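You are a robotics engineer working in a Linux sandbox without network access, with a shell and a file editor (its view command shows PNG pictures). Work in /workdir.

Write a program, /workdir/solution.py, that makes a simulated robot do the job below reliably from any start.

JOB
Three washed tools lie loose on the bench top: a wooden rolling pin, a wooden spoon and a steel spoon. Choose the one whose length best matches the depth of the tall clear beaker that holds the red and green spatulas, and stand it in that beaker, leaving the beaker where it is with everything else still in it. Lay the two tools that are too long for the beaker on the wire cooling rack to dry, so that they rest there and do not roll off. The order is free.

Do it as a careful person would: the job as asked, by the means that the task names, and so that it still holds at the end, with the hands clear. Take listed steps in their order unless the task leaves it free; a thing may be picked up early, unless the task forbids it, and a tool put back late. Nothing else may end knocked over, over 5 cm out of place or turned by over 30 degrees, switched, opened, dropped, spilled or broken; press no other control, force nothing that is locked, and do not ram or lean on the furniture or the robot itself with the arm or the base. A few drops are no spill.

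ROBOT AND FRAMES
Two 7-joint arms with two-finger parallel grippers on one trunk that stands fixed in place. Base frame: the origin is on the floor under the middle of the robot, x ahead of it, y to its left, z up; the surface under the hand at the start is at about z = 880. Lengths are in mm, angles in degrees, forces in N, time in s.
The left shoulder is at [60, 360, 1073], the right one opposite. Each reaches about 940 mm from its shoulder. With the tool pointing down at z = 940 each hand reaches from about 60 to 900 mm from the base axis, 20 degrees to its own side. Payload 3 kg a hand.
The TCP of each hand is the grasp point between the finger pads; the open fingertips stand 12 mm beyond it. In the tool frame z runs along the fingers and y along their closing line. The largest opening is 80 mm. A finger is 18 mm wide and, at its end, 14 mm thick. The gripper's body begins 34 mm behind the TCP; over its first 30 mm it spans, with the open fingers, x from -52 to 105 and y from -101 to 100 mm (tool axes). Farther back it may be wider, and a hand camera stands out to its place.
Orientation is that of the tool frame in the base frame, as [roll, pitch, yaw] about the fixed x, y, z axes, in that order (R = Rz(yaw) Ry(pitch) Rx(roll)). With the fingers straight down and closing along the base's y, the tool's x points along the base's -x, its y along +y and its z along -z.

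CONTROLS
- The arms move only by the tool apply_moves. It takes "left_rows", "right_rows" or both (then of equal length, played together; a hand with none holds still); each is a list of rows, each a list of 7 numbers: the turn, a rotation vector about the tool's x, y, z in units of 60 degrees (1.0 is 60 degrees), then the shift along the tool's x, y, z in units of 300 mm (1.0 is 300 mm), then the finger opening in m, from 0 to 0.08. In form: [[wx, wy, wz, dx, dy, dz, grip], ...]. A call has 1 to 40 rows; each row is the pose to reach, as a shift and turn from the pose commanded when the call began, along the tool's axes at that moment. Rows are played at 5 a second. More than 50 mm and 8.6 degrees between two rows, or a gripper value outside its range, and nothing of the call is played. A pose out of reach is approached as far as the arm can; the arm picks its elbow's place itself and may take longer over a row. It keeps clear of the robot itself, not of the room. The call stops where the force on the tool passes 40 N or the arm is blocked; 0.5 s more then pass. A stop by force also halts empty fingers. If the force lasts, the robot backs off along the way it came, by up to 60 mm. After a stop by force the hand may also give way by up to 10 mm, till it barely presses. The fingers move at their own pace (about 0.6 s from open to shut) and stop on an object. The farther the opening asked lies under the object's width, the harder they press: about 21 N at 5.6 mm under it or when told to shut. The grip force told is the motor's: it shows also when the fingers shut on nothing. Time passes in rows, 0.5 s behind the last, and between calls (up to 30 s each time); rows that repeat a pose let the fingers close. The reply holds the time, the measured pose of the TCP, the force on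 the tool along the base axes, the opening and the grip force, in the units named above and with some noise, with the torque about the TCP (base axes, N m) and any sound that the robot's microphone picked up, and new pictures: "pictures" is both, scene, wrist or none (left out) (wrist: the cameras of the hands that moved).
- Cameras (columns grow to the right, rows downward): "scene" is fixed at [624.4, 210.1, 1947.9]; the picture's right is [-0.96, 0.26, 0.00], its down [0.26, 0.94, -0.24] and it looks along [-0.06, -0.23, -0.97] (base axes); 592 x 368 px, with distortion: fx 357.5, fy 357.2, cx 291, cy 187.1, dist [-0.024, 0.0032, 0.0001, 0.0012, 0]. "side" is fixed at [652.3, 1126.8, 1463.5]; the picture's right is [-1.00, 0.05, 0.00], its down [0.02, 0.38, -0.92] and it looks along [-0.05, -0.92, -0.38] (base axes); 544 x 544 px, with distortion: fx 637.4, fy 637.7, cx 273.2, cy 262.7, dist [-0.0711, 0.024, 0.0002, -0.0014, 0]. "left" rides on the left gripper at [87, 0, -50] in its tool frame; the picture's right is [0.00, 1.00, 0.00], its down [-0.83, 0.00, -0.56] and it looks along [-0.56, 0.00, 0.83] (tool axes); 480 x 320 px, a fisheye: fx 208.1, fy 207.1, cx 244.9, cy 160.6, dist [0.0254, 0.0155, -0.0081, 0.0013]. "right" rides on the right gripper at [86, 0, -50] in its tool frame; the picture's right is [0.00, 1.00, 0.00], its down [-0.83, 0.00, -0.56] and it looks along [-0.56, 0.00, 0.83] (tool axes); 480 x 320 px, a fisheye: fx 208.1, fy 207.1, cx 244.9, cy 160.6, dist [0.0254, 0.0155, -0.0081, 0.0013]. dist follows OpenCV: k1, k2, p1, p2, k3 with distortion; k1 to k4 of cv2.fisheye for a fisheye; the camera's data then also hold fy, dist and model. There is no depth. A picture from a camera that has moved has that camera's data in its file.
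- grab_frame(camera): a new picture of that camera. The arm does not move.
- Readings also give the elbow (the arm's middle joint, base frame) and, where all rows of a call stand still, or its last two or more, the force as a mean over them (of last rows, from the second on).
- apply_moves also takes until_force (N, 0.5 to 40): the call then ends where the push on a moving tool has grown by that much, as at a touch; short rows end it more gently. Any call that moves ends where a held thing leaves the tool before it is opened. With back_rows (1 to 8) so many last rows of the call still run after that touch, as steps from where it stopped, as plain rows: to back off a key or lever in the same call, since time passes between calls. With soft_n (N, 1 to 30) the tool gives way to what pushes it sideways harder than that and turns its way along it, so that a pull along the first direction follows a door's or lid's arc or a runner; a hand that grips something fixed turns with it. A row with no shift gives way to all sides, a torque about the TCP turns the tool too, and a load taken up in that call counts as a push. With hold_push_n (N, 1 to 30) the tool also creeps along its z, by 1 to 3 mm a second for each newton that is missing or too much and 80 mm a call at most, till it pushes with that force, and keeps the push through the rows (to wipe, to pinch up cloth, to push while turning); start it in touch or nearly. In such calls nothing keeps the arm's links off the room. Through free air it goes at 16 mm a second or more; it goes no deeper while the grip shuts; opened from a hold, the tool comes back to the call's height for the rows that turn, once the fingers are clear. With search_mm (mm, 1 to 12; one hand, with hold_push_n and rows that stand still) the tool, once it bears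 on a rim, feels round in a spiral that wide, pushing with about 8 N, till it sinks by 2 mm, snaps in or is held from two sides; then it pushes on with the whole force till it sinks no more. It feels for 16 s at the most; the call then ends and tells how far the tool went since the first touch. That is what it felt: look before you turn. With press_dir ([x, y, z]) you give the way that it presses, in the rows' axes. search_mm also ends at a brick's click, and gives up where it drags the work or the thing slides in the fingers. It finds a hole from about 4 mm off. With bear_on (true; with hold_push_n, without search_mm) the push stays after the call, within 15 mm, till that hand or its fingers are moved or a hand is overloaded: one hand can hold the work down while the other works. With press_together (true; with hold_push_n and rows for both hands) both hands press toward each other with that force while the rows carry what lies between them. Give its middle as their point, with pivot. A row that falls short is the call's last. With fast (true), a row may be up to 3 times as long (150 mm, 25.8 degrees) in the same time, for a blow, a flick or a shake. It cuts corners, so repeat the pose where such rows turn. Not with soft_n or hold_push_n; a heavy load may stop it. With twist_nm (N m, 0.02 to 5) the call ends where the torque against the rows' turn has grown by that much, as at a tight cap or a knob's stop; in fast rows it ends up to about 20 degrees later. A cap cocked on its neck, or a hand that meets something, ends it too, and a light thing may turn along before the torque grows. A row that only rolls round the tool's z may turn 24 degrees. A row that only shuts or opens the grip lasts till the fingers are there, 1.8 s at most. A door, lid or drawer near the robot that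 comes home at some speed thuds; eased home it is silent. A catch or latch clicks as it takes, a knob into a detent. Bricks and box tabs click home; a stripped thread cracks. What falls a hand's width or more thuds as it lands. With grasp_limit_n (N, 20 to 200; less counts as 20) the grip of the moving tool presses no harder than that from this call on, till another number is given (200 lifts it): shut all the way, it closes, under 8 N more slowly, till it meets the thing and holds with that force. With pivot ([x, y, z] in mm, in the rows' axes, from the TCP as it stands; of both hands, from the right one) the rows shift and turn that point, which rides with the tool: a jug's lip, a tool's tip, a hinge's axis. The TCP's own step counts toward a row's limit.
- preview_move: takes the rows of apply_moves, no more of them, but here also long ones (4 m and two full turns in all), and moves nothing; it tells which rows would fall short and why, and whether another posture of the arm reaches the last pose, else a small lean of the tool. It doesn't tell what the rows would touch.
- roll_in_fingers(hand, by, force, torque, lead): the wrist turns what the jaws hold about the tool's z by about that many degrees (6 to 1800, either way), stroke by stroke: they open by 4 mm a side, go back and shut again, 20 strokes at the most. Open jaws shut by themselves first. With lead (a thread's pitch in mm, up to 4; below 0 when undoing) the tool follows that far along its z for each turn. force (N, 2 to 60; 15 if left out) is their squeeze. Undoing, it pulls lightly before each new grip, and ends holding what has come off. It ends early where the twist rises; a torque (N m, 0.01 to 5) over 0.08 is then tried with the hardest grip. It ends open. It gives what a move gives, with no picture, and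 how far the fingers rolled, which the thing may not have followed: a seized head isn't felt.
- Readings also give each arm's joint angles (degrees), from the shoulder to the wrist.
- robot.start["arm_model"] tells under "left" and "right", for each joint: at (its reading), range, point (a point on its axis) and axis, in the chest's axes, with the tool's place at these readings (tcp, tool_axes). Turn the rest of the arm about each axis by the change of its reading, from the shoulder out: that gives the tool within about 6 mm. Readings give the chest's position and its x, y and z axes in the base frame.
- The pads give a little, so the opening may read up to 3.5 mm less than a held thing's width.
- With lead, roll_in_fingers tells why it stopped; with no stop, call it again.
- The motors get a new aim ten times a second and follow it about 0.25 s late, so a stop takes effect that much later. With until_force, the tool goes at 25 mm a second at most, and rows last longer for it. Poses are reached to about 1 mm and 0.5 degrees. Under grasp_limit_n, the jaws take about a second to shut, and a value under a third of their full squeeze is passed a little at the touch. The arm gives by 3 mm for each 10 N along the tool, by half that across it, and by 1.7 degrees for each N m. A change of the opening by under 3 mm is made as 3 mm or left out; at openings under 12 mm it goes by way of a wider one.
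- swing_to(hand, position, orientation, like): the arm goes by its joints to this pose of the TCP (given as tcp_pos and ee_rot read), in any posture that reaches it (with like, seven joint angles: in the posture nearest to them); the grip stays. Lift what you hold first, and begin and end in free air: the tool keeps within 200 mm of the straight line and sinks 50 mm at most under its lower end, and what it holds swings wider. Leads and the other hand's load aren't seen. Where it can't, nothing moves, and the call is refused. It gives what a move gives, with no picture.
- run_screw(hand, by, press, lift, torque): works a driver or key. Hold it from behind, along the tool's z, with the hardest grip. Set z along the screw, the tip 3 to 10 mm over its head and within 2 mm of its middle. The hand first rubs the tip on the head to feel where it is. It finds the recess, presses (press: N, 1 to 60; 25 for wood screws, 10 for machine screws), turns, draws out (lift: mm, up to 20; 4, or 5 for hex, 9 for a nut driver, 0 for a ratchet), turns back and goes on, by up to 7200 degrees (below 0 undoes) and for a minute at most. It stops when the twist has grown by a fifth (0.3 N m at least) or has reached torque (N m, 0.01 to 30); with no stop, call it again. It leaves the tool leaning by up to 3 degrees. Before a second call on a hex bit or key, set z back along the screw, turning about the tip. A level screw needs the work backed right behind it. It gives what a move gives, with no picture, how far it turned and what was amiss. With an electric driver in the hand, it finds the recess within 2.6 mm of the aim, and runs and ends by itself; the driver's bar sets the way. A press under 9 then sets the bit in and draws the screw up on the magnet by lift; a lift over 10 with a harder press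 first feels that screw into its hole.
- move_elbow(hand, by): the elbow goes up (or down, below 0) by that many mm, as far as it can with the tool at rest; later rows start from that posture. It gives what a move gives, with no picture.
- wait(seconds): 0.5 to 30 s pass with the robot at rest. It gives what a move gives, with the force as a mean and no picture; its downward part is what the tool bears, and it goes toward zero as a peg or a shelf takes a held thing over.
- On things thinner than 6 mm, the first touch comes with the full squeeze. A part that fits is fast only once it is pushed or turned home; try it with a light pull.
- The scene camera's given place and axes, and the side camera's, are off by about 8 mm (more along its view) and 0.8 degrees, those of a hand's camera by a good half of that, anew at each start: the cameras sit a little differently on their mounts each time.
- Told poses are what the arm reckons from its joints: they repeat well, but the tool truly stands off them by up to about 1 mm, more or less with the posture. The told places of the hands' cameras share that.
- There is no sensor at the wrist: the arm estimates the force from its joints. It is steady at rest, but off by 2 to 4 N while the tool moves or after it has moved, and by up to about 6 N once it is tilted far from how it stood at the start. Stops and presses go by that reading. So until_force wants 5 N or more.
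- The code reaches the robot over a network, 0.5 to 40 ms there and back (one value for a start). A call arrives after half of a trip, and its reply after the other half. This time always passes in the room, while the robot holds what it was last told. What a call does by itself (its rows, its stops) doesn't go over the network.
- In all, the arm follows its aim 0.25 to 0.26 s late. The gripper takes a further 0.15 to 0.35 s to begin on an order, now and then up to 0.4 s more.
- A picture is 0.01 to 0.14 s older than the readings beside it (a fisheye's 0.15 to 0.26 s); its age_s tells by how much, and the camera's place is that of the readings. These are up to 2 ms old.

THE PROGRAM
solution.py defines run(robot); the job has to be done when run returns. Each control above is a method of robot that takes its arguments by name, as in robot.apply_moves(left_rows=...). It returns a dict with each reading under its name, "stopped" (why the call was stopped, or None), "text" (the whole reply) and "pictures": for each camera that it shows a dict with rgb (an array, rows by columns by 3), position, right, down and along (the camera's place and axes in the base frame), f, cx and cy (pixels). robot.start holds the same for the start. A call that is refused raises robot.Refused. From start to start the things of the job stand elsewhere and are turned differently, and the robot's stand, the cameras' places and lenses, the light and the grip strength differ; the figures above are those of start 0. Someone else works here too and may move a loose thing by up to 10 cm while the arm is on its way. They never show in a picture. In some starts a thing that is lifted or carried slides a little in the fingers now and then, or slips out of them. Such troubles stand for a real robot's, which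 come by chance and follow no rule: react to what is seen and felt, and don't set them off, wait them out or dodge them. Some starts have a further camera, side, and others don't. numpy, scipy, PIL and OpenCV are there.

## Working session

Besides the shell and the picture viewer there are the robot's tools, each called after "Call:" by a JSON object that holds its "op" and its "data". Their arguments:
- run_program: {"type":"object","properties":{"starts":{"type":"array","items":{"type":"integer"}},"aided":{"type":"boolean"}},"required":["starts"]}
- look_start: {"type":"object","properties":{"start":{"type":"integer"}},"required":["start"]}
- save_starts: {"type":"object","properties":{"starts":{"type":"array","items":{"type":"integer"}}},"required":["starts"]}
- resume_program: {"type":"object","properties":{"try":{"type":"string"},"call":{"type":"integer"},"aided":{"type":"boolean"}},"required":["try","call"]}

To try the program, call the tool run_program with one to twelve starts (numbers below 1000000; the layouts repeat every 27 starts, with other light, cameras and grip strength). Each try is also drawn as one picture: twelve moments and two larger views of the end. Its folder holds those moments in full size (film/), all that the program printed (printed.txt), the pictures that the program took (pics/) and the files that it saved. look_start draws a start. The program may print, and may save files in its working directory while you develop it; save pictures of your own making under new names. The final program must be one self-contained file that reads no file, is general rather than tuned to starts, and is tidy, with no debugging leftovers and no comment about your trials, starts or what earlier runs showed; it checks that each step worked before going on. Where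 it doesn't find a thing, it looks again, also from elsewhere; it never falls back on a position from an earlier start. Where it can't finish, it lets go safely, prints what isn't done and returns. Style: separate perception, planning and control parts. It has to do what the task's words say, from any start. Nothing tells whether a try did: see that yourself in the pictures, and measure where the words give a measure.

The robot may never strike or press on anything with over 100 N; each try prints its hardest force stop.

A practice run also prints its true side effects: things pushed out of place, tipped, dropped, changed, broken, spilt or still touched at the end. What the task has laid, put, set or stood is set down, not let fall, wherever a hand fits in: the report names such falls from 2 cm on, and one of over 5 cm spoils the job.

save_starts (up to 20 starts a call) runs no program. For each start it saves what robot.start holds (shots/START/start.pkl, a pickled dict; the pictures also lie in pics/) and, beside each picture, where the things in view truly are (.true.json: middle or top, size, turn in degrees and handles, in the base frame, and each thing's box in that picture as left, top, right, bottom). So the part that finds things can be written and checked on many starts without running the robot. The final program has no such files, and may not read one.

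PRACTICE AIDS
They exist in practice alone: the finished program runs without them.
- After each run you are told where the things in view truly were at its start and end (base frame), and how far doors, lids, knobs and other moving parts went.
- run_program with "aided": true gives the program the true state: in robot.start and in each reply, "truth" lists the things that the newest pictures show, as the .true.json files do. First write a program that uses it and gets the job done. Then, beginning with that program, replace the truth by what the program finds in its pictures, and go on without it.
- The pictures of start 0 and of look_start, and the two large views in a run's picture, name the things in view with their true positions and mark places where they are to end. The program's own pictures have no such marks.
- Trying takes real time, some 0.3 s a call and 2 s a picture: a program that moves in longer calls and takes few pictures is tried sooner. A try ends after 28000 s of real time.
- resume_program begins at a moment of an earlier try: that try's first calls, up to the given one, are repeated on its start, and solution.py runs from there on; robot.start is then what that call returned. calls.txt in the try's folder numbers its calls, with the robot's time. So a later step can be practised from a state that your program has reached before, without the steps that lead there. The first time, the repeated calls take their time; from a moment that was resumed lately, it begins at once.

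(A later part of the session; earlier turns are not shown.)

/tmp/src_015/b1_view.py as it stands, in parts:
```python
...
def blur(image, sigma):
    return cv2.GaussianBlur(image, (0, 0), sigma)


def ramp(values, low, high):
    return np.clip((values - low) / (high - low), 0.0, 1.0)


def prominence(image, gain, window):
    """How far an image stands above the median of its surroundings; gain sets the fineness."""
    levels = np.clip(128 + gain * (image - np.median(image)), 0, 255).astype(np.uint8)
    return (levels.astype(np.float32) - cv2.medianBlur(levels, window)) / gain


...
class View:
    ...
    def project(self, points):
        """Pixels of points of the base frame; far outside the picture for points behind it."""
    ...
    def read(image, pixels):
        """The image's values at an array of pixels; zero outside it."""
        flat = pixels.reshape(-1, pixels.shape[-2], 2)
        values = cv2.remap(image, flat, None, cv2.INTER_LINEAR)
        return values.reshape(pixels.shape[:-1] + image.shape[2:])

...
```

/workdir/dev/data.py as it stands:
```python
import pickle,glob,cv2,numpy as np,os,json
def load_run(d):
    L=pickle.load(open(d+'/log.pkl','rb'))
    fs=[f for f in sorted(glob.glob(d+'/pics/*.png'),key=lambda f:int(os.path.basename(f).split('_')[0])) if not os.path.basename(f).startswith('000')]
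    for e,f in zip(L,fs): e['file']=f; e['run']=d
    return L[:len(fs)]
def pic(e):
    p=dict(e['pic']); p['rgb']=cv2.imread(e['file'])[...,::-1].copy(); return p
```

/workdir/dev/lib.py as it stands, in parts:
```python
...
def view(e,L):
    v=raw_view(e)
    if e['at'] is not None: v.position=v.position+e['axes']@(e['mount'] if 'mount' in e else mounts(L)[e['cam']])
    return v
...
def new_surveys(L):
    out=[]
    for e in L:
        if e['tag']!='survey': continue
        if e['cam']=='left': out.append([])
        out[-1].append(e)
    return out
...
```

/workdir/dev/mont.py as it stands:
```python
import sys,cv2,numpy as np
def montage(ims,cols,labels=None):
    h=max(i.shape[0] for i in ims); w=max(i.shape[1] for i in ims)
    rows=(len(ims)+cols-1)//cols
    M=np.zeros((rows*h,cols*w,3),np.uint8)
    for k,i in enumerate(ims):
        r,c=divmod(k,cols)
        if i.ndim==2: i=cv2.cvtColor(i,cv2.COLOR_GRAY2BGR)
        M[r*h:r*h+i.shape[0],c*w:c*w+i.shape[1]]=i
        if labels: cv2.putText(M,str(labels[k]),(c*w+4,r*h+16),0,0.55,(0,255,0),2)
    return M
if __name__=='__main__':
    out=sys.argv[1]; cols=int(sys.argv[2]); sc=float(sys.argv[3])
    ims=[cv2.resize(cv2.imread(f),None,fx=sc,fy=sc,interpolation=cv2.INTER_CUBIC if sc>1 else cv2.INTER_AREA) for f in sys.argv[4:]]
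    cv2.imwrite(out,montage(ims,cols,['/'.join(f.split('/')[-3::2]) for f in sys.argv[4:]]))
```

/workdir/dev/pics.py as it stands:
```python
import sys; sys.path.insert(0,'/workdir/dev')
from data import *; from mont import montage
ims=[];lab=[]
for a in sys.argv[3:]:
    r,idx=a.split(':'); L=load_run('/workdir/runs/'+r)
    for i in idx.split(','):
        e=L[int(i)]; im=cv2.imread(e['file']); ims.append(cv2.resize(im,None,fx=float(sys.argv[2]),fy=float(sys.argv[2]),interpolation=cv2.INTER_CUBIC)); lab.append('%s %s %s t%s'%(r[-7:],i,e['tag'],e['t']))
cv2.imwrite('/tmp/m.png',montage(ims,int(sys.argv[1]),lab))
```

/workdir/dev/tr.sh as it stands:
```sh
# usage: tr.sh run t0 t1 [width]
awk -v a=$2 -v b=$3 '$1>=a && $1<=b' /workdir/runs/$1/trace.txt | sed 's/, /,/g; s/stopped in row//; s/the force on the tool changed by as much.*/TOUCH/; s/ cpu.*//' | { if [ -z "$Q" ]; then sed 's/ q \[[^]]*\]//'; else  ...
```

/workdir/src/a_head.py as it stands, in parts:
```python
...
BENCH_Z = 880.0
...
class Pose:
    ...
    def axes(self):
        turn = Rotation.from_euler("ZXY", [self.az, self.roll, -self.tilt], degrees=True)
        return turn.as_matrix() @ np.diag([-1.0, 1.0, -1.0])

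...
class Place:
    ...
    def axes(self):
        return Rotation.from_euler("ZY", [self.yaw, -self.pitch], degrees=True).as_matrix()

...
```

Call:
{"op": "run_program", "data": {"starts": [12,13], "aided": true}}

```text
start 12: the program ran to its end; ended at 458 s after 333 calls; force stops 1, the hardest at 40 N; side effects: none; picture: runs/016_start12/film.png
truly, at the start (base frame, mm): spoon middle [303.0, -86.0, 889.0], turned 68.0 degrees; beaker top [890.0, 353.0, 884.0], turned -90.0 degrees; rolling pin middle [407.0, -371.0, 908.0], turned 3.0 degrees; rack top [732.0, -61.0, 898.0], turned 156.0 degrees; wooden spoon middle [400.0, -13.0, 888.0], turned -90.0 degrees; raw croissant middle [686.0, 248.0, 908.0]; raw croissant middle [476.0, 264.0, 907.0]; raw croissant middle [573.0, 371.0, 908.0]; spatula middle [866.0, 385.0, 1008.0], turned -60.0 degrees; large baking tray middle [487.0, 389.0, 893.0], turned 1.0 degrees; stiff baking liner middle [487.0, 389.0, 882.0], turned 1.0 degrees; spatula middle [911.0, 320.0, 1008.0], turned 122.0 degrees; tool beaker middle [890.0, 353.0, 966.0], turned -90.0 degrees; raw croissant middle [410.0, 394.0, 909.0]; cooling rack middle [732.0, -61.0, 889.0], turned 156.0 degrees; bowl scraper middle [891.0, 352.0, 938.0], turned 32.0 degrees
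truly, at the end (base frame, mm): spoon middle [555.0, 14.0, 933.0], turned -102.0 degrees; beaker top [890.0, 353.0, 884.0], turned -90.0 degrees; rolling pin middle [736.0, -52.0, 926.0], turned -24.0 degrees; rack top [732.0, -61.0, 898.0], turned 156.0 degrees; wooden spoon middle [697.0, -133.0, 906.0], turned 155.0 degrees; cooling rack middle [732.0, -61.0, 889.0], turned 156.0 degrees; raw croissant middle [573.0, 371.0, 908.0]; raw croissant middle [503.0, 510.0, 907.0]; raw croissant middle [476.0, 264.0, 907.0]; large baking tray middle [487.0, 389.0, 893.0], turned 1.0 degrees; raw croissant middle [410.0, 394.0, 909.0]; stiff baking liner middle [487.0, 389.0, 882.0], turned 1.0 degrees; raw croissant middle [665.0, 514.0, 911.0]; raw croissant middle [686.0, 248.0, 908.0]; spatula middle [866.0, 385.0, 1008.0], turned -60.0 degrees
truly, parts that move: oven temperature dial turns from 0 (shut) to 260 (open) degrees: 0 at the start, 0 to 0 on the way, 0 at the end
Setback: 58.6 carry the force on the tool passed its limit at 40 N (the readings
Setback: the wooden spoon is not where it seemed to be
Setback: test drop at [576, 8, 1184]
Setback: no grasp on the steel spoon is in reach
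Setback: the fingers did not shut on the steel spoon
Setback: the fingers did not shut on the steel spoon
Setback: 451.4 withdraw_right the arm was blocked
Setback: row 1 steps farther than a row can; nothing moved
Setback: row 1 steps farther than a row can; nothing moved
Setback: row 1 steps farther than a row can; nothing moved
Setback: row 1 steps farther than a row can; nothing moved
Setback: row 1 steps farther than a row can; nothing moved
Setback: row 1 steps farther than a row can; nothing moved
Setback: row 1 steps farther than a row can; nothing moved
Setback: row 1 steps farther than a row can; nothing moved
Setback: row 1 steps farther than a row can; nothing moved
Setback: row 1 steps farther than a row can; nothing moved
Setback: row 1 steps farther than a row can; nothing moved
Setback: row 1 steps farther than a row can; nothing moved
Not done: the rolling pin is not known to be in its place.
Not done: the wooden spoon is not known to be in its place.
Not done: the steel spoon is not known to be in its place.
time 458.2

start 13: the program ran to its end; ended at 656 s after 397 calls; force stops 0; side effects: none; picture: runs/016_start13/film.png
truly, at the start (base frame, mm): spoon middle [546.0, -194.0, 889.0], turned -93.0 degrees; beaker top [890.0, 203.0, 884.0], turned -90.0 degrees; rolling pin middle [386.0, -473.0, 908.0], turned -158.0 degrees; rack top [814.0, -233.0, 898.0], turned -89.0 degrees; wooden spoon middle [380.0, -194.0, 888.0], turned 64.0 degrees; raw croissant middle [476.0, 114.0, 907.0]; raw croissant middle [686.0, 98.0, 908.0]; raw croissant middle [573.0, 221.0, 908.0]; large baking tray middle [486.0, 239.0, 893.0], turned 1.0 degrees; stiff baking liner middle [486.0, 239.0, 882.0], turned 1.0 degrees;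 raw croissant middle [410.0, 245.0, 909.0]; raw croissant middle [503.0, 360.0, 907.0]; raw croissant middle [664.0, 364.0, 911.0]; spatula middle [866.0, 235.0, 1008.0], turned -60.0 degrees; tool beaker middle [890.0, 203.0, 966.0], turned -90.0 degrees; spatula middle [911.0, 170.0, 1008.0], turned 122.0 degrees
truly, at the end (base frame, mm): spoon middle [868.0, 182.0, 977.0], turned 43.0 degrees; beaker top [890.0, 203.0, 884.0], turned -90.0 degrees; rolling pin middle [822.0, -232.0, 926.0], turned -89.0 degrees; rack top [814.0, -233.0, 898.0], turned -89.0 degrees; wooden spoon middle [728.0, -233.0, 906.0], turned 91.0 degrees; cooling rack middle [814.0, -233.0, 889.0], turned -89.0 degrees; raw croissant middle [686.0, 98.0, 907.0]; raw croissant middle [573.0, 221.0, 908.0]; raw croissant middle [476.0, 114.0, 907.0]; raw croissant middle [503.0, 360.0, 907.0]; large baking tray middle [487.0, 239.0, 893.0], turned 1.0 degrees; raw croissant middle [410.0, 245.0, 909.0]; stiff baking liner middle [487.0, 239.0, 882.0], turned 1.0 degrees; raw croissant middle [664.0, 364.0, 911.0]; spatula middle [910.0, 169.0, 1008.0], turned 120.0 degrees; spatula middle [866.0, 235.0, 1008.0], turned -59.0 degrees
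truly, parts that move: oven temperature dial turns from 0 (shut) to 260 (open) degrees: 0 at the start, 0 to 0 on the way, 0 at the end
Setback: test drop at [576, -140, 1174]
Setback: test drop at [636, -63, 1188]
Setback: test drop at [605, -119, 1191]
Setback: test drop at [662, -29, 1192]
Setback: test drop at [624, -103, 1186]
time 655.5
```

```bash
cd /workdir; sh dev/tr.sh 016_start12 20 70 230 | grep -v " [XL] "; echo ....;  Q=1 sh dev/tr.sh 016_start12 395 460 260 | grep -v " [XL] " | tail -32
```

```text
20.7 M survey r [680,-123,1230] 0 2 0 e [0,2,-2] F [1,1,1] w 80.0 
20.7 E rack True [728,-61,880] yaw 156 p 0 s 0.35 err [3.2,1.7,-0.4]
20.7 E tools True rol [401,-372,880] yaw 3 p 0 s 0.79 err [-6.4,-0.4,0.2] | woo [398,-14,880] yaw 270 p 0 s 0.92 err [1.0,-2.3,-0.1] | ste [299,-83,880] yaw 65 p 0 s 0.62 err [1.2,4.7,-3.1]
37.9 M inspect r [361,-374,1056] 3 -12 0 e [1,1,-2] F [3,2,1] w 80.0 
37.9 E track rol moved 0.1 [404,-371,880] yaw 3 p 0 s 0.74 err [-3.2,-0.3,0.2]
40.0 M aim r [354,-374,986] 3 -6 0 e [0,0,0] F [1,0,-1] w 80.0 
40.0 E track rol moved 0.1 [406,-371,880] yaw 3 p 0 s 0.58 err [-1.4,-0.3,0.2]
43.9 M pick r [404,-371,978] 3 0 0 e [1,0,0] F [1,0,0] w 80.0 
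47.2 M pick r [404,-371,912] 3 0 0 e [0,0,-1] F [2,1,2] w 80.0 
48.8 M pick r [404,-371,906] 3 0 0 e [0,0,0] F [2,0,1] w 80.0 
50.5 G r 0.0 w 55.2
52.2 M carry r [404,-371,912] 3 0 0 e [0,0,-2] F [2,0,-6] w 55.2 
55.3 M carry r [440,-233,912] 3 0 0 e [0,0,3] F [-1,-2,3] w 55.4 
56.6 M carry r [464,-218,912] 1 0 0 e [1,0,3] F [-2,-2,8] w 55.4 
58.6 M carry r [464,-218,937] 1 0 0 e [3,2,11] F [1,-1,1] w 0.0  4 (right hand): the force on the tool passed its limit at 40 N (the readings are from after the stop); the commanded pose is now the measured one
60.8 M withdraw_right r [468,-216,1018] 1 0 0 e [-1,-1,0] F [2,0,0] w 0.0 
61.9 M withdraw_right r [468,-216,1080] 1 0 0 e [0,0,0] F [0,0,-1] w 0.0 
63.4 M withdraw_right r [450,-213,1220] 0 -10 0 e [0,0,0] F [1,2,1] w 0.0 
64.3 M survey l [560,377,1270] 0 10 0 e [0,-1,0] F [0,0,-2] w 80.0 
65.9 M survey r [335,-123,1260] 0 -4 0 e [0,0,0] F [0,0,0] w 80.0 
68.6 M survey r [680,-123,1230] 0 2 0 e [0,1,-1] F [3,0,0] w 80.0 
68.6 E rack True [730,-61,880] yaw 156 p 0 s 0.39 err [2.1,1.4,-0.1]
68.6 E tools True rol [463,-217,880] yaw 1 p 0 s 0.87 err [-2.8,-0.1,-0.1] | woo [397,-13,880] yaw 270 p 0 s 0.92 err [0.1,-3.3,0.2] | ste [301,-82,880] yaw 67 p 0 s 0.70 err [3.3,3.6,-0.7]
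....
397.2 E rack True [729,-62,880] yaw 156 p 0 s 0.35 err [2.3,2.7,0.1]
399.6 M survey r [340,-273,1180] 0 -6 0 e [0,-1,0] q [7,-45,6,141,6,90,11] F [2,2,1] w 80.0 
399.6 E rack True [728,-63,880] yaw 156 p 0 s 0.34 err [2.6,2.9,0.1]
402.6 M survey r [330,27,1170] 0 -6 0 e [1,0,0] q [13,-17,35,118,14,80,44] F [0,0,0] w 80.0 
402.6 E rack True [728,-63,880] yaw 156 p 0 s 0.34 err [2.7,3.0,0.1]
406.6 M survey r [680,-273,1160] 0 -4 0 e [0,0,2] q [-4,15,14,85,-3,84,10] F [1,0,0] w 80.0 
406.6 E rack True [728,-63,880] yaw 156 p 0 s 0.35 err [2.7,3.0,0.1]
409.7 M survey r [660,37,1160] 0 -4 0 e [-1,1,-2] q [24,41,19,46,-10,98,37] F [2,-1,1] w 80.0 
409.7 E rack True [729,-62,880] yaw 156 p 0 s 0.37 err [2.6,2.5,0.2]
409.7 E tools True rol [734,-52,898] yaw 156 p 0 s 0.78 err [-1.3,-1.0,-0.3] | woo [696,-133,898] yaw 156 p 0 s 0.84 err [1.2,0.5,0.6]
409.7 TRUE {'name': 'spoon','centre': [555.0,14.0,933.0],'size': [189.0,39.0,18.0],'yaw': -102.0,'tilt': 21,'foot_top_z': [891.0,975.0],'handles': [[560.0,38.0,942.0]]}
422.0 M inspect r [552,-2,1040] 78 -12 0 e [2,0,0] q [10,20,33,98,-19,75,-30] F [4,0,2] w 34.2 
422.0 E track ste moved inf [555,14,898] yaw -102 p 0 s 1.00 err [0.0,0.0,0.0]
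431.4 M inspect r [551,-3,1040] 438 -12 0 e [-1,0,-1] q [-28,99,115,106,-86,106,-208] F [2,0,1] w 34.2 the right hand fell short
431.4 E track ste moved inf [555,14,898] yaw -102 p 0 s 1.00 err [0.0,0.0,0.0]
434.9 M aim r [551,-2,962] 258 0 0 e [0,0,1] q [-30,82,97,106,-80,95,-181] F [1,0,1] w 34.2 
434.9 E track ste moved 88.5 [588,110,902] yaw -104 p -3 s 0.41 err [-100.7,12.5,-1.9]
436.9 M pick r [551,-2,954] 258 0 0 e [0,0,0] q [-30,83,96,107,-81,94,-180] F [2,0,2] w 34.2 
438.8 M pick r [551,-3,926] 258 0 0 e [0,-1,0] q [-30,81,92,108,-81,89,-180] F [1,0,2] w 34.2 
440.3 M pick r [551,-3,920] 258 0 0 e [0,1,0] q [-30,81,91,108,-81,88,-180] F [2,0,2] w 34.2 
442.1 G r 0.0 w 0.0
443.8 G r 34.0 w 34.0
446.6 M withdraw_right r [552,-2,990] 258 0 0 e [1,-1,0] q [-30,77,97,105,-76,93,-182] F [0,-1,-1] w 34.0 
447.9 M withdraw_right r [552,-2,1080] 258 0 0 e [-1,1,0] q [-28,72,104,99,-70,101,-183] F [2,0,0] w 34.0 
451.4 M withdraw_right r [450,-213,1220] 0 -10 0 e [63,131,-86] q [-48,59,111,112,-58,95,-88] F [2,0,0] w 34.0  15 (right hand): the arm was blocked; the commanded pose is now the measured one
452.4 M survey l [560,377,1270] 0 10 0 e [0,0,0] q [-8,-16,5,110,2,77,-3] F [-2,0,-1] w 80.0 
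453.3 M survey r [335,-123,1260] 0 -4 0 e [175,41,-124] q [-48,59,111,113,-58,95,-86] F [3,1,1] w 74.0  2 (right hand): the arm was blocked; the commanded pose is now the measured one
454.2 M survey l [560,377,1270] 0 10 0 e [0,1,0] q [-8,-16,5,110,2,77,-3] F [0,0,0] w 80.0 
455.2 M survey l [560,377,1270] 0 10 0 e [0,0,0] q [-8,-16,5,110,2,77,-4] F [1,0,-1] w 80.0 
456.2 M survey l [560,377,1270] 0 10 0 e [0,0,0] q [-8,-17,5,110,2,76,-3] F [1,0,-1] w 80.0 
457.2 M survey l [560,377,1270] 0 10 0 e [0,0,0] q [-8,-17,5,110,2,76,-3] F [1,0,-1] w 80.0 
458.2 M survey l [560,377,1270] 0 10 0 e [0,0,0] q [-8,-17,5,110,2,77,-4] F [0,0,-1] w 80.0 
```

View /workdir/runs/016_start12/film.png

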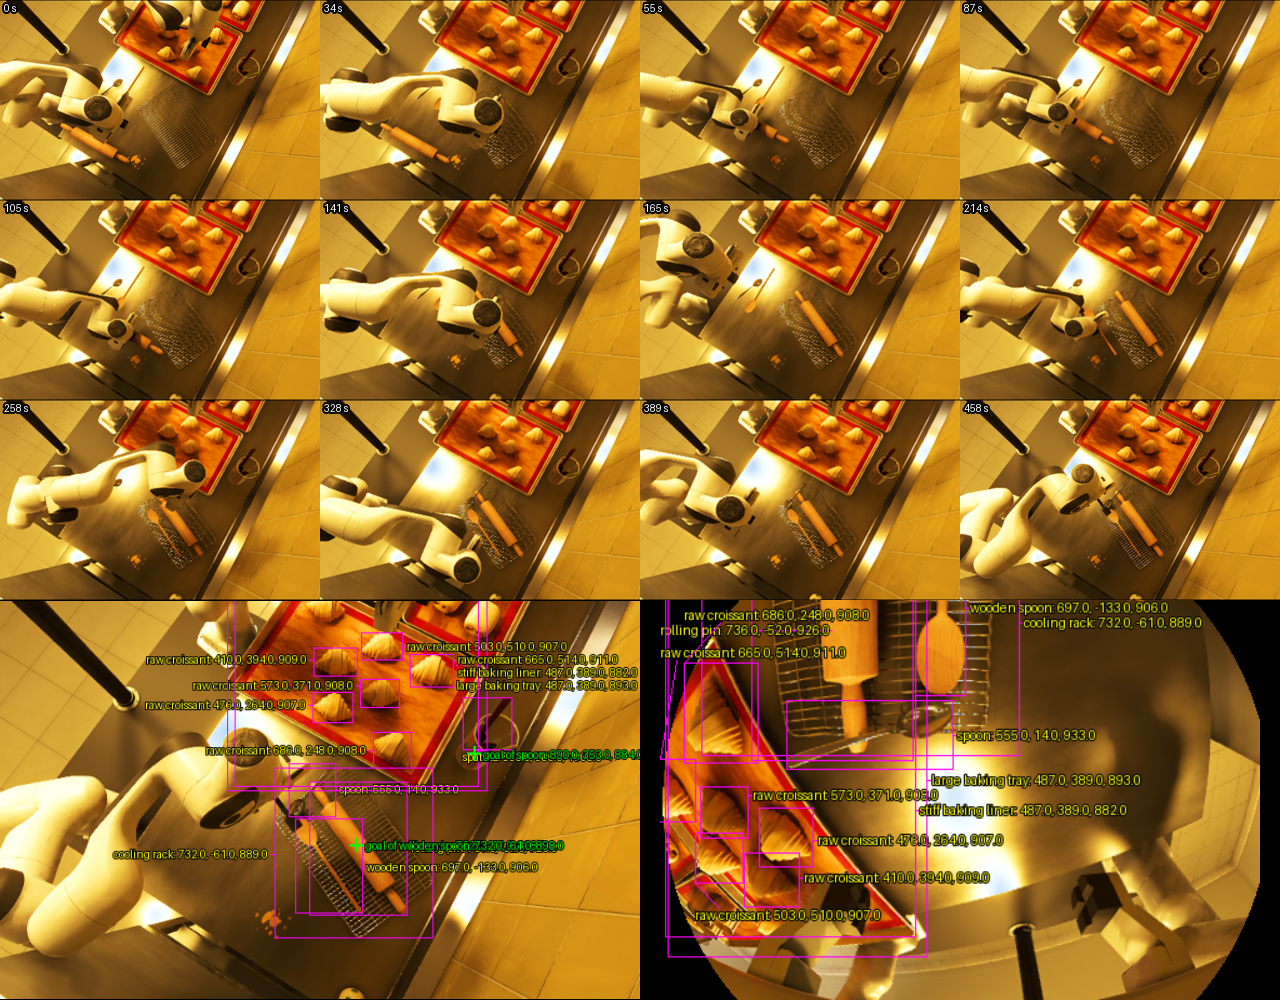

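```bash
cd /workdir && grep -E "TRUE|track ste|G r 0|upright|G l 0" runs/016_start13/trace.txt | cut -c1-190; grep -E "TRUE" runs/016_start12/trace.txt | cut -c1-190 | head -4; python3 - <<'E'
import sys; sys.path.insert(0,'dev')
from data import *
for r in ('016_start13','016_start12'):
    L=load_run('/workdir/runs/'+r); print([(i,e['tag'][:3],e['cam'][0]) for i,e in enumerate(L) if e['tag']!='survey' or e['cam']=='left'])
E
sh dev/tr.sh 016_start12 120 200 200 | grep -E " [EM] " | grep -v rack | head -30
```

```text
57.1 G r 0.0 w 55.0
124.1 G r 0.0 w 9.8
172.5 TRUE {'name': 'spoon', 'centre': [546.0, -194.0, 889.0], 'size': [189.0, 39.0, 18.0], 'yaw': -93.0, 'tilt': 0, 'foot_top_z': [880.0, 898.0], 'handles': [[547.0, -168.0, 888.0]]}
185.2 E track ste moved 4.0 [549, -196, 880] yaw -94 p 0 s 0.62 err [1.8, 3.2, -0.8] cpu 0.1
186.9 E track ste moved 1.2 [548, -198, 880] yaw -93 p 0 s 0.66 err [3.5, 2.5, -0.3] cpu 0.2
193.4 G r 0.0 w 5.8
205.0 E upright top [0.0, 9.8, 100.5] tip [0.0, 5.4, -88.5] facing -1 s 0.59 cpu 0.1
209.3 G l 0.0 w 2.5
247.9 TRUE {'name': 'spoon', 'centre': [580.0, -31.0, 902.0], 'size': [189.0, 39.0, 18.0], 'yaw': -94.0, 'tilt': 11, 'foot_top_z': [874.0, 929.0], 'handles': [[582.0, -5.0, 906.0]]}
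260.5 E track ste moved 3.4 [583, -33, 894] yaw -94 p -10 s 0.59 err [2.0, 3.2, -0.3] cpu 0.2
262.1 E track ste moved 2.4 [582, -36, 894] yaw -94 p -10 s 0.65 err [5.0, 2.1, -0.3] cpu 0.1
268.6 G r 0.0 w 5.8
280.7 E upright top [0.0, 11.4, 101.1] tip [0.0, 5.0, -87.9] facing -1 s 0.59 cpu 0.1
284.7 G l 0.0 w 2.5
322.6 TRUE {'name': 'spoon', 'centre': [646.0, 26.0, 920.0], 'size': [189.0, 39.0, 18.0], 'yaw': -104.0, 'tilt': 31, 'foot_top_z': [867.0, 973.0], 'handles': [[652.0, 49.0, 931.0]]}
333.5 E track ste moved 2.7 [649, 28, 897] yaw -105 p -12 s 0.44 err [-2.7, 2.0, -0.6] cpu 0.6
335.8 E track ste moved 6.7 [651, 31, 897] yaw -107 p -12 s 0.43 err [-5.9, 3.8, -2.9] cpu 0.8
342.9 G r 0.0 w 5.2
355.3 E upright top [0.0, -12.7, 117.9] tip [0.0, 24.1, -71.1] facing -1 s 0.59 cpu 0.1
359.5 G l 0.0 w 4.8
398.8 TRUE {'name': 'spoon', 'centre': [618.0, -17.0, 902.0], 'size': [189.0, 39.0, 18.0], 'yaw': -104.0, 'tilt': 11, 'foot_top_z': [875.0, 929.0], 'handles': [[624.0, 8.0, 907.0]]}
411.8 E track ste moved 2.6 [620, -21, 896] yaw -104 p -12 s 0.56 err [3.2, 2.5, 0.1] cpu 0.2
413.9 E track ste moved 3.2 [619, -21, 896] yaw -103 p -12 s 0.57 err [4.0, 2.2, 1.0] cpu 0.2
420.4 G r 0.0 w 5.5
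432.8 E upright top [0.0, 14.3, 100.5] tip [0.0, 5.3, -88.5] facing -1 s 0.61 cpu 0.1
436.9 G l 0.0 w 2.5
476.2 TRUE {'name': 'spoon', 'centre': [668.0, 41.0, 926.0], 'size': [189.0, 39.0, 18.0], 'yaw': -105.0, 'tilt': 30, 'foot_top_z': [870.0, 983.0], 'handles': [[674.0, 64.0, 939.0]]}
488.2 E track ste moved 2.1 [673, 53, 899] yaw -105 p -9 s 0.43 err [-13.2, 2.0, 0.0] cpu 0.9
491.0 E track ste moved 4.2 [672, 45, 899] yaw -106 p -9 s 0.48 err [-5.2, 3.1, -1.1] cpu 1.1
498.3 G r 0.0 w 5.2
510.9 E upright top [0.0, -27.3, 102.3] tip [0.0, 18.5, -86.7] facing -1 s 0.55 cpu 0.1
515.5 G l 0.0 w 6.0
555.3 TRUE {'name': 'spoon', 'centre': [654.0, -10.0, 910.0], 'size': [189.0, 39.0, 18.0], 'yaw': -118.0, 'tilt': 23, 'foot_top_z': [868.0, 952.0], 'handles': [[666.0, 12.0, 918.0]]}
568.7 E track ste moved 6.0 [657, -9, 896] yaw -115 p -12 s 0.58 err [-2.4, 2.6, 3.4] cpu 0.2
570.5 E track ste moved 4.6 [657, -10, 896] yaw -116 p -12 s 0.59 err [-1.6, 2.6, 2.0] cpu 0.2
577.2 G r 0.0 w 5.0
589.5 E upright top [0.0, -6.8, 118.0] tip [0.0, 14.6, -71.0] facing -1 s 0.59 cpu 0.2
593.5 G l 0.0 w 3.5
603.6 E upright top [-4.1, -0.6, 18.7] tip [37.0, 5.0, -166.9] facing -1 s 0.94 cpu 0.1
248.8 TRUE {'name': 'spoon', 'centre': [303.0, -86.0, 889.0], 'size': [189.0, 39.0, 18.0], 'yaw': 68.0, 'tilt': 0, 'foot_top_z': [880.0, 898.0], 'handles': [[293.0, -111.0, 888.0]]}
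330.6 TRUE {'name': 'spoon', 'centre': [559.0, 31.0, 937.0], 'size': [189.0, 39.0, 18.0], 'yaw': -102.0, 'tilt': 24, 'foot_top_z': [890.0, 983.0], 'handles': [[564.0, 55.0, 947.0]]}
359.9 TRUE {'name': 'spoon', 'centre': [559.0, 31.0, 937.0], 'size': [189.0, 39.0, 18.0], 'yaw': -102.0, 'tilt': 24, 'foot_top_z': [890.0, 983.0], 'handles': [[564.0, 55.0, 947.0]]}
409.7 TRUE {'name': 'spoon', 'centre': [555.0, 14.0, 933.0], 'size': [189.0, 39.0, 18.0], 'yaw': -102.0, 'tilt': 21, 'foot_top_z': [891.0, 975.0], 'handles': [[560.0, 38.0, 942.0]]}
[(0, 'loo', 'l'), (1, 'loo', 'l'), (2, 'sig', 'l'), (3, 'sig', 'l'), (4, 'sig', 'l'), (5, 'fin', 'l'), (6, 'fin', 'l'), (7, 'sur', 'l'), (11, 'ins', 'r'), (12, 'aim', 'r'), (13, 'sur', 'l'), (17, 'ins', 'r'), (18, 'aim', 'r'), (19, 'sur', 'l'), (27, 'ins', 'r'), (28, 'aim', 'r'), (29, 'han', 'l'), (30, 'sur', 'l'), (38, 'ins', 'r'), (39, 'aim', 'r'), (40, 'han', 'l'), (41, 'sur', 'l'), (49, 'ins', 'r'), (50, 'aim', 'r'), (51, 'han', 'l'), (52, 'sur', 'l'), (60, 'ins', 'r'), (61, 'aim', 'r'), (62, 'han', 'l'), (63, 'sur', 'l'), (71, 'ins', 'r'), (72, 'aim', 'r'), (73, 'han', 'l'), (74, 'sur', 'l'), (82, 'ins', 'r'), (83, 'aim', 'r'), (84, 'han', 'l'), (85, 'sta', 'l'), (86, 'low', 'l'), (87, 'loo', 'l'), (88, 'sur', 'l')]
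[(0, 'loo', 'l'), (1, 'loo', 'l'), (2, 'sig', 'l'), (3, 'sig', 'l'), (4, 'sig', 'l'), (5, 'fin', 'l'), (6, 'fin', 'l'), (7, 'sur', 'l'), (10, 'ins', 'r'), (11, 'aim', 'r'), (12, 'sur', 'l'), (15, 'ins', 'r'), (16, 'aim', 'r'), (17, 'sur', 'l'), (20, 'ins', 'r'), (21, 'aim', 'r'), (22, 'ins', 'r'), (23, 'ins', 'r'), (24, 'sur', 'l'), (27, 'ins', 'r'), (28, 'aim', 'r'), (29, 'sur', 'l'), (37, 'ins', 'r'), (38, 'aim', 'r'), (39, 'han', 'l'), (40, 'sur', 'l'), (48, 'sur', 'l'), (56, 'ins', 'r'), (57, 'aim', 'r'), (58, 'sur', 'l'), (66, 'ins', 'r'), (67, 'ins', 'r'), (68, 'aim', 'r'), (69, 'sur', 'l'), (71, 'sur', 'l'), (72, 'sur', 'l'), (73, 'sur', 'l'), (74, 'sur', 'l'), (75, 'sur', 'l')]
120.0 M withdraw_right r [734,-51,1080] -24 0 0 e [0,0,0] F [1,1,0] w 68.2 
122.7 M withdraw_right r [450,-213,1220] 0 -10 0 e [0,-1,0] F [0,2,-1] w 68.2 
123.6 M survey l [560,377,1270] 0 10 0 e [0,0,0] F [1,1,0] w 80.0 
125.1 M survey r [335,-123,1260] 0 -4 0 e [0,0,1] F [1,1,1] w 80.0 
127.8 M survey r [680,-123,1230] 0 2 0 e [0,-1,-2] F [1,1,2] w 80.0 
127.8 E tools True rol [734,-52,898] yaw 156 p 0 s 0.80 err [-1.5,-0.7,-0.3] | woo [399,-14,880] yaw 270 p 0 s 0.93 err [0.8,-1.4,-0.2] | ste [301,-86,880] yaw 68 p 0 s 0.62 err [-0.7,2.0,-0.5]
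145.1 M inspect r [400,-29,1048] 90 -12 0 e [-1,0,1] F [2,-1,0] w 40.0 
148.6 M aim r [409,-27,938] 90 0 8 e [0,0,-1] F [1,-1,-1] w 40.0 
151.3 M aim r [418,-27,1007] 90 0 8 e [0,0,1] F [2,2,-1] w 40.0 
154.0 M inspect r [403,-27,1048] 90 -12 0 e [0,0,0] F [3,1,-1] w 40.0 
156.8 M inspect r [403,-67,1048] 90 0 0 e [0,0,0] F [1,0,0] w 40.0 
161.7 M withdraw_right r [450,-213,1220] 0 -10 0 e [0,0,0] F [1,1,0] w 40.0 
162.6 M survey l [560,377,1270] 0 10 0 e [0,0,0] F [1,-2,-2] w 80.0 
164.2 M survey r [335,-123,1260] 0 -4 0 e [0,1,0] F [1,-1,-1] w 80.0 
167.9 M survey r [680,-123,1230] 0 2 0 e [0,0,-2] F [2,1,0] w 80.0 
167.9 E tools True rol [734,-52,898] yaw 156 p 0 s 0.80 err [-2.1,-0.7,-0.3] | woo [361,-53,880] yaw 272 p 0 s 0.89 err [0.9,-1.0,-0.3] | ste [302,-84,880] yaw 67 p 0 s 0.65 err [1.6,2.2,-0.5]
184.6 M inspect r [361,-98,1048] 92 -12 0 e [-1,0,0] F [3,-1,1] w 40.0 
188.0 M aim r [372,-97,938] 92 0 8 e [0,0,0] F [0,0,1] w 40.0 
189.2 M pick r [371,-97,930] 92 0 8 e [0,0,0] F [0,0,2] w 40.0 
191.2 M pick r [367,-97,904] 92 0 8 e [0,0,1] F [1,1,3] w 40.0 
192.7 M pick r [366,-97,898] 92 0 8 e [0,0,0] F [0,1,2] w 40.0 
196.4 M carry r [366,-97,929] 92 0 8 e [0,1,0] F [1,0,0] w 9.8 
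197.9 M carry r [393,-146,929] 92 0 8 e [0,0,0] F [0,2,0] w 9.8 
199.1 M carry r [393,-146,903] 92 0 8 e [0,0,0] F [1,1,1] w 9.8 
```

```bash
cd /workdir && python3 dev/pics.py 3 1.0 016_start13:26,37,48,38,49,71,21,32,43 016_start12:36,47,56
```

```text
(no output)
```

View /tmp/m.png

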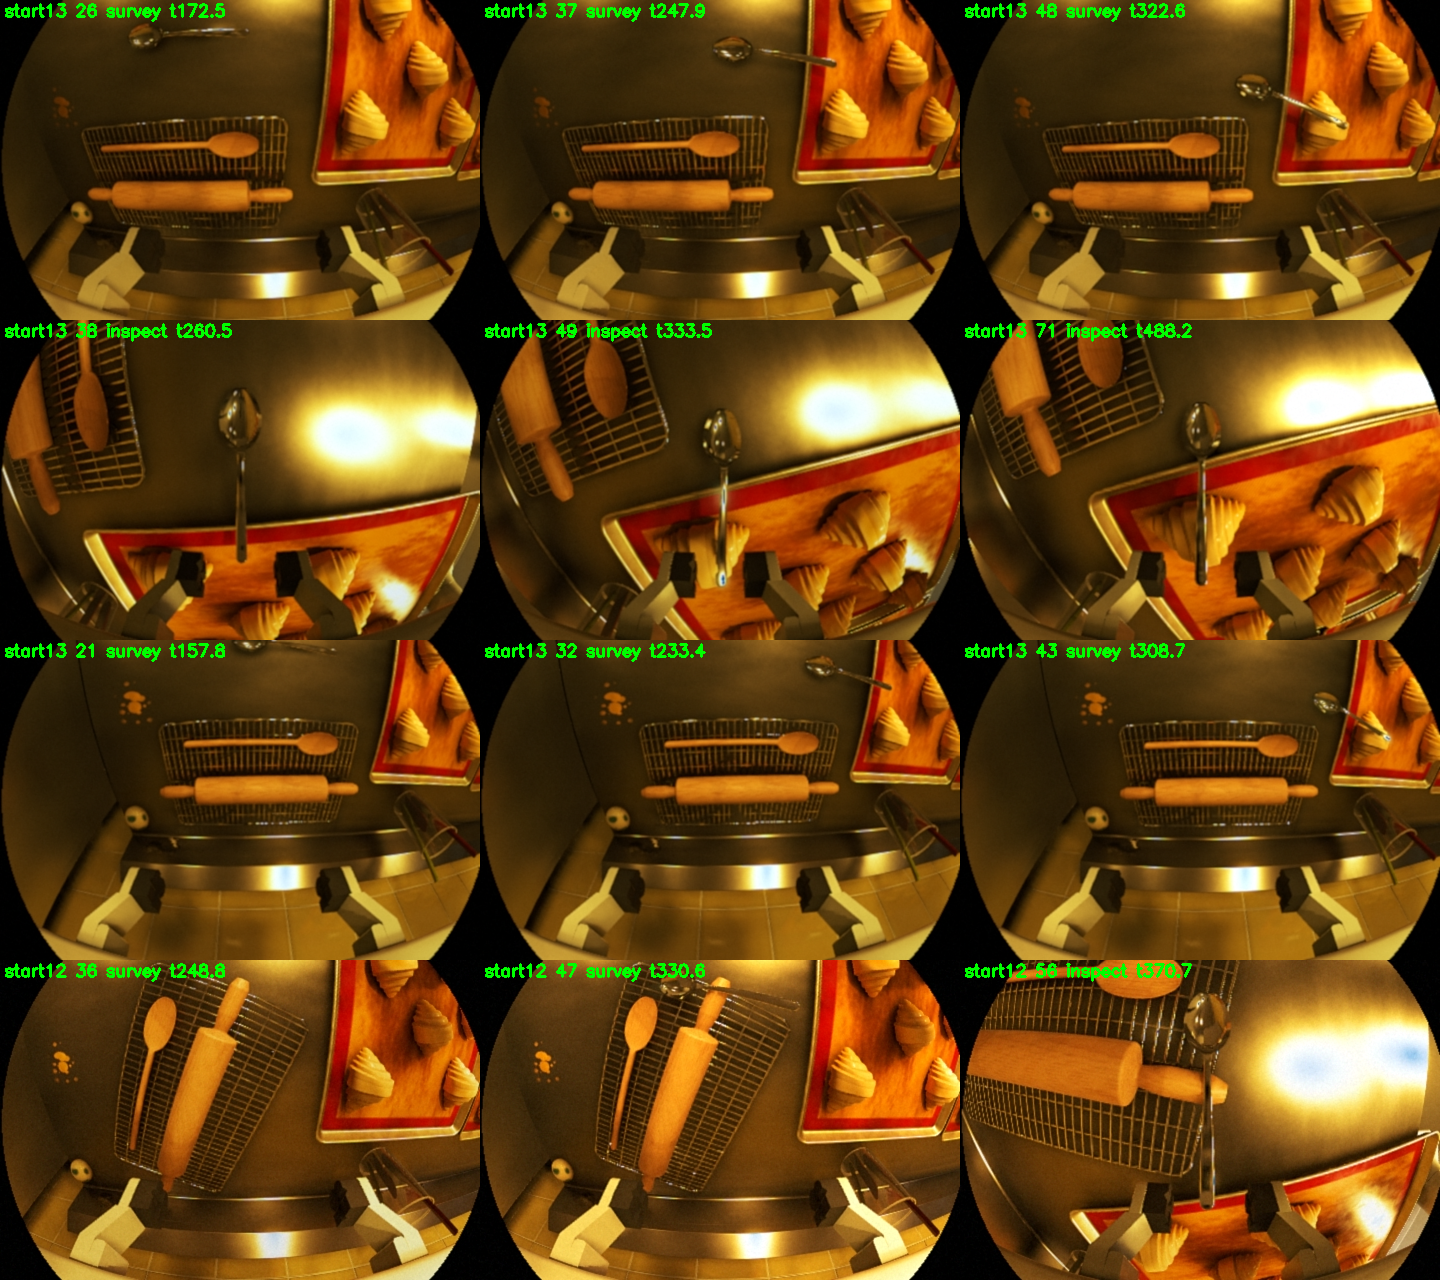

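```bash
cd /workdir && cat > /tmp/t7.py <<'E'
exec(open('/workdir/dev/lib.py').read())
def fresh(now,old,k=3,align=True):
    a=blur(now.light,0.6); b=blur(old.light,0.6)
    if align:
        p=now.position+now.axes[2]*(BENCH_Z-now.position[2])/now.axes[2,2]
        sh=(now.project(p[None])-old.project(p[None]))[0]
        b=cv2.warpAffine(b,np.array([[1,0,sh[0]],[0,1,sh[1]]],np.float32),b.shape[::-1],flags=cv2.INTER_CUBIC)
    if k==3:
        a=a-blur(np.clip(a-b,-0.1,0.1),25); K=np.ones((3,3))
        d=np.maximum(a-cv2.dilate(b,K),cv2.erode(b,K)-a)
        return blur(ramp(d,0.02,0.10),0.8)
    d=np.abs(prominence(a-b,200.,25))
    slope=np.hypot(cv2.Sobel(b,-1,1,0),cv2.Sobel(b,-1,0,1))/8
    return ramp(blur(d-0.5*slope,0.8),2*now.grain,2*now.grain+0.06)
rows=[]
for r,i,j,ks in (('016_start12',4,5,(1,2)),('016_start13',2,4,(2,)),('015_start9',0,1,(0,2))):
    L=load_run('/workdir/runs/'+r); S=new_surveys(L)
    for k in ks:
        a,b=view(S[i][k],L),view(S[j][k],L); print(b.grain)
        rows+=[b.rgb[...,::-1].astype(np.uint8),(255*fresh(b,a)).astype(np.uint8),(255*fresh(b,a,1)).astype(np.uint8)]
cv2.imwrite('/tmp/m.png',montage(rows,3))
E
python3 /tmp/t7.py
```

```text
0.006788142025470734
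0.007555058225989342
0.004547275602817535
0.011027801781892776
0.004084472078830004
```

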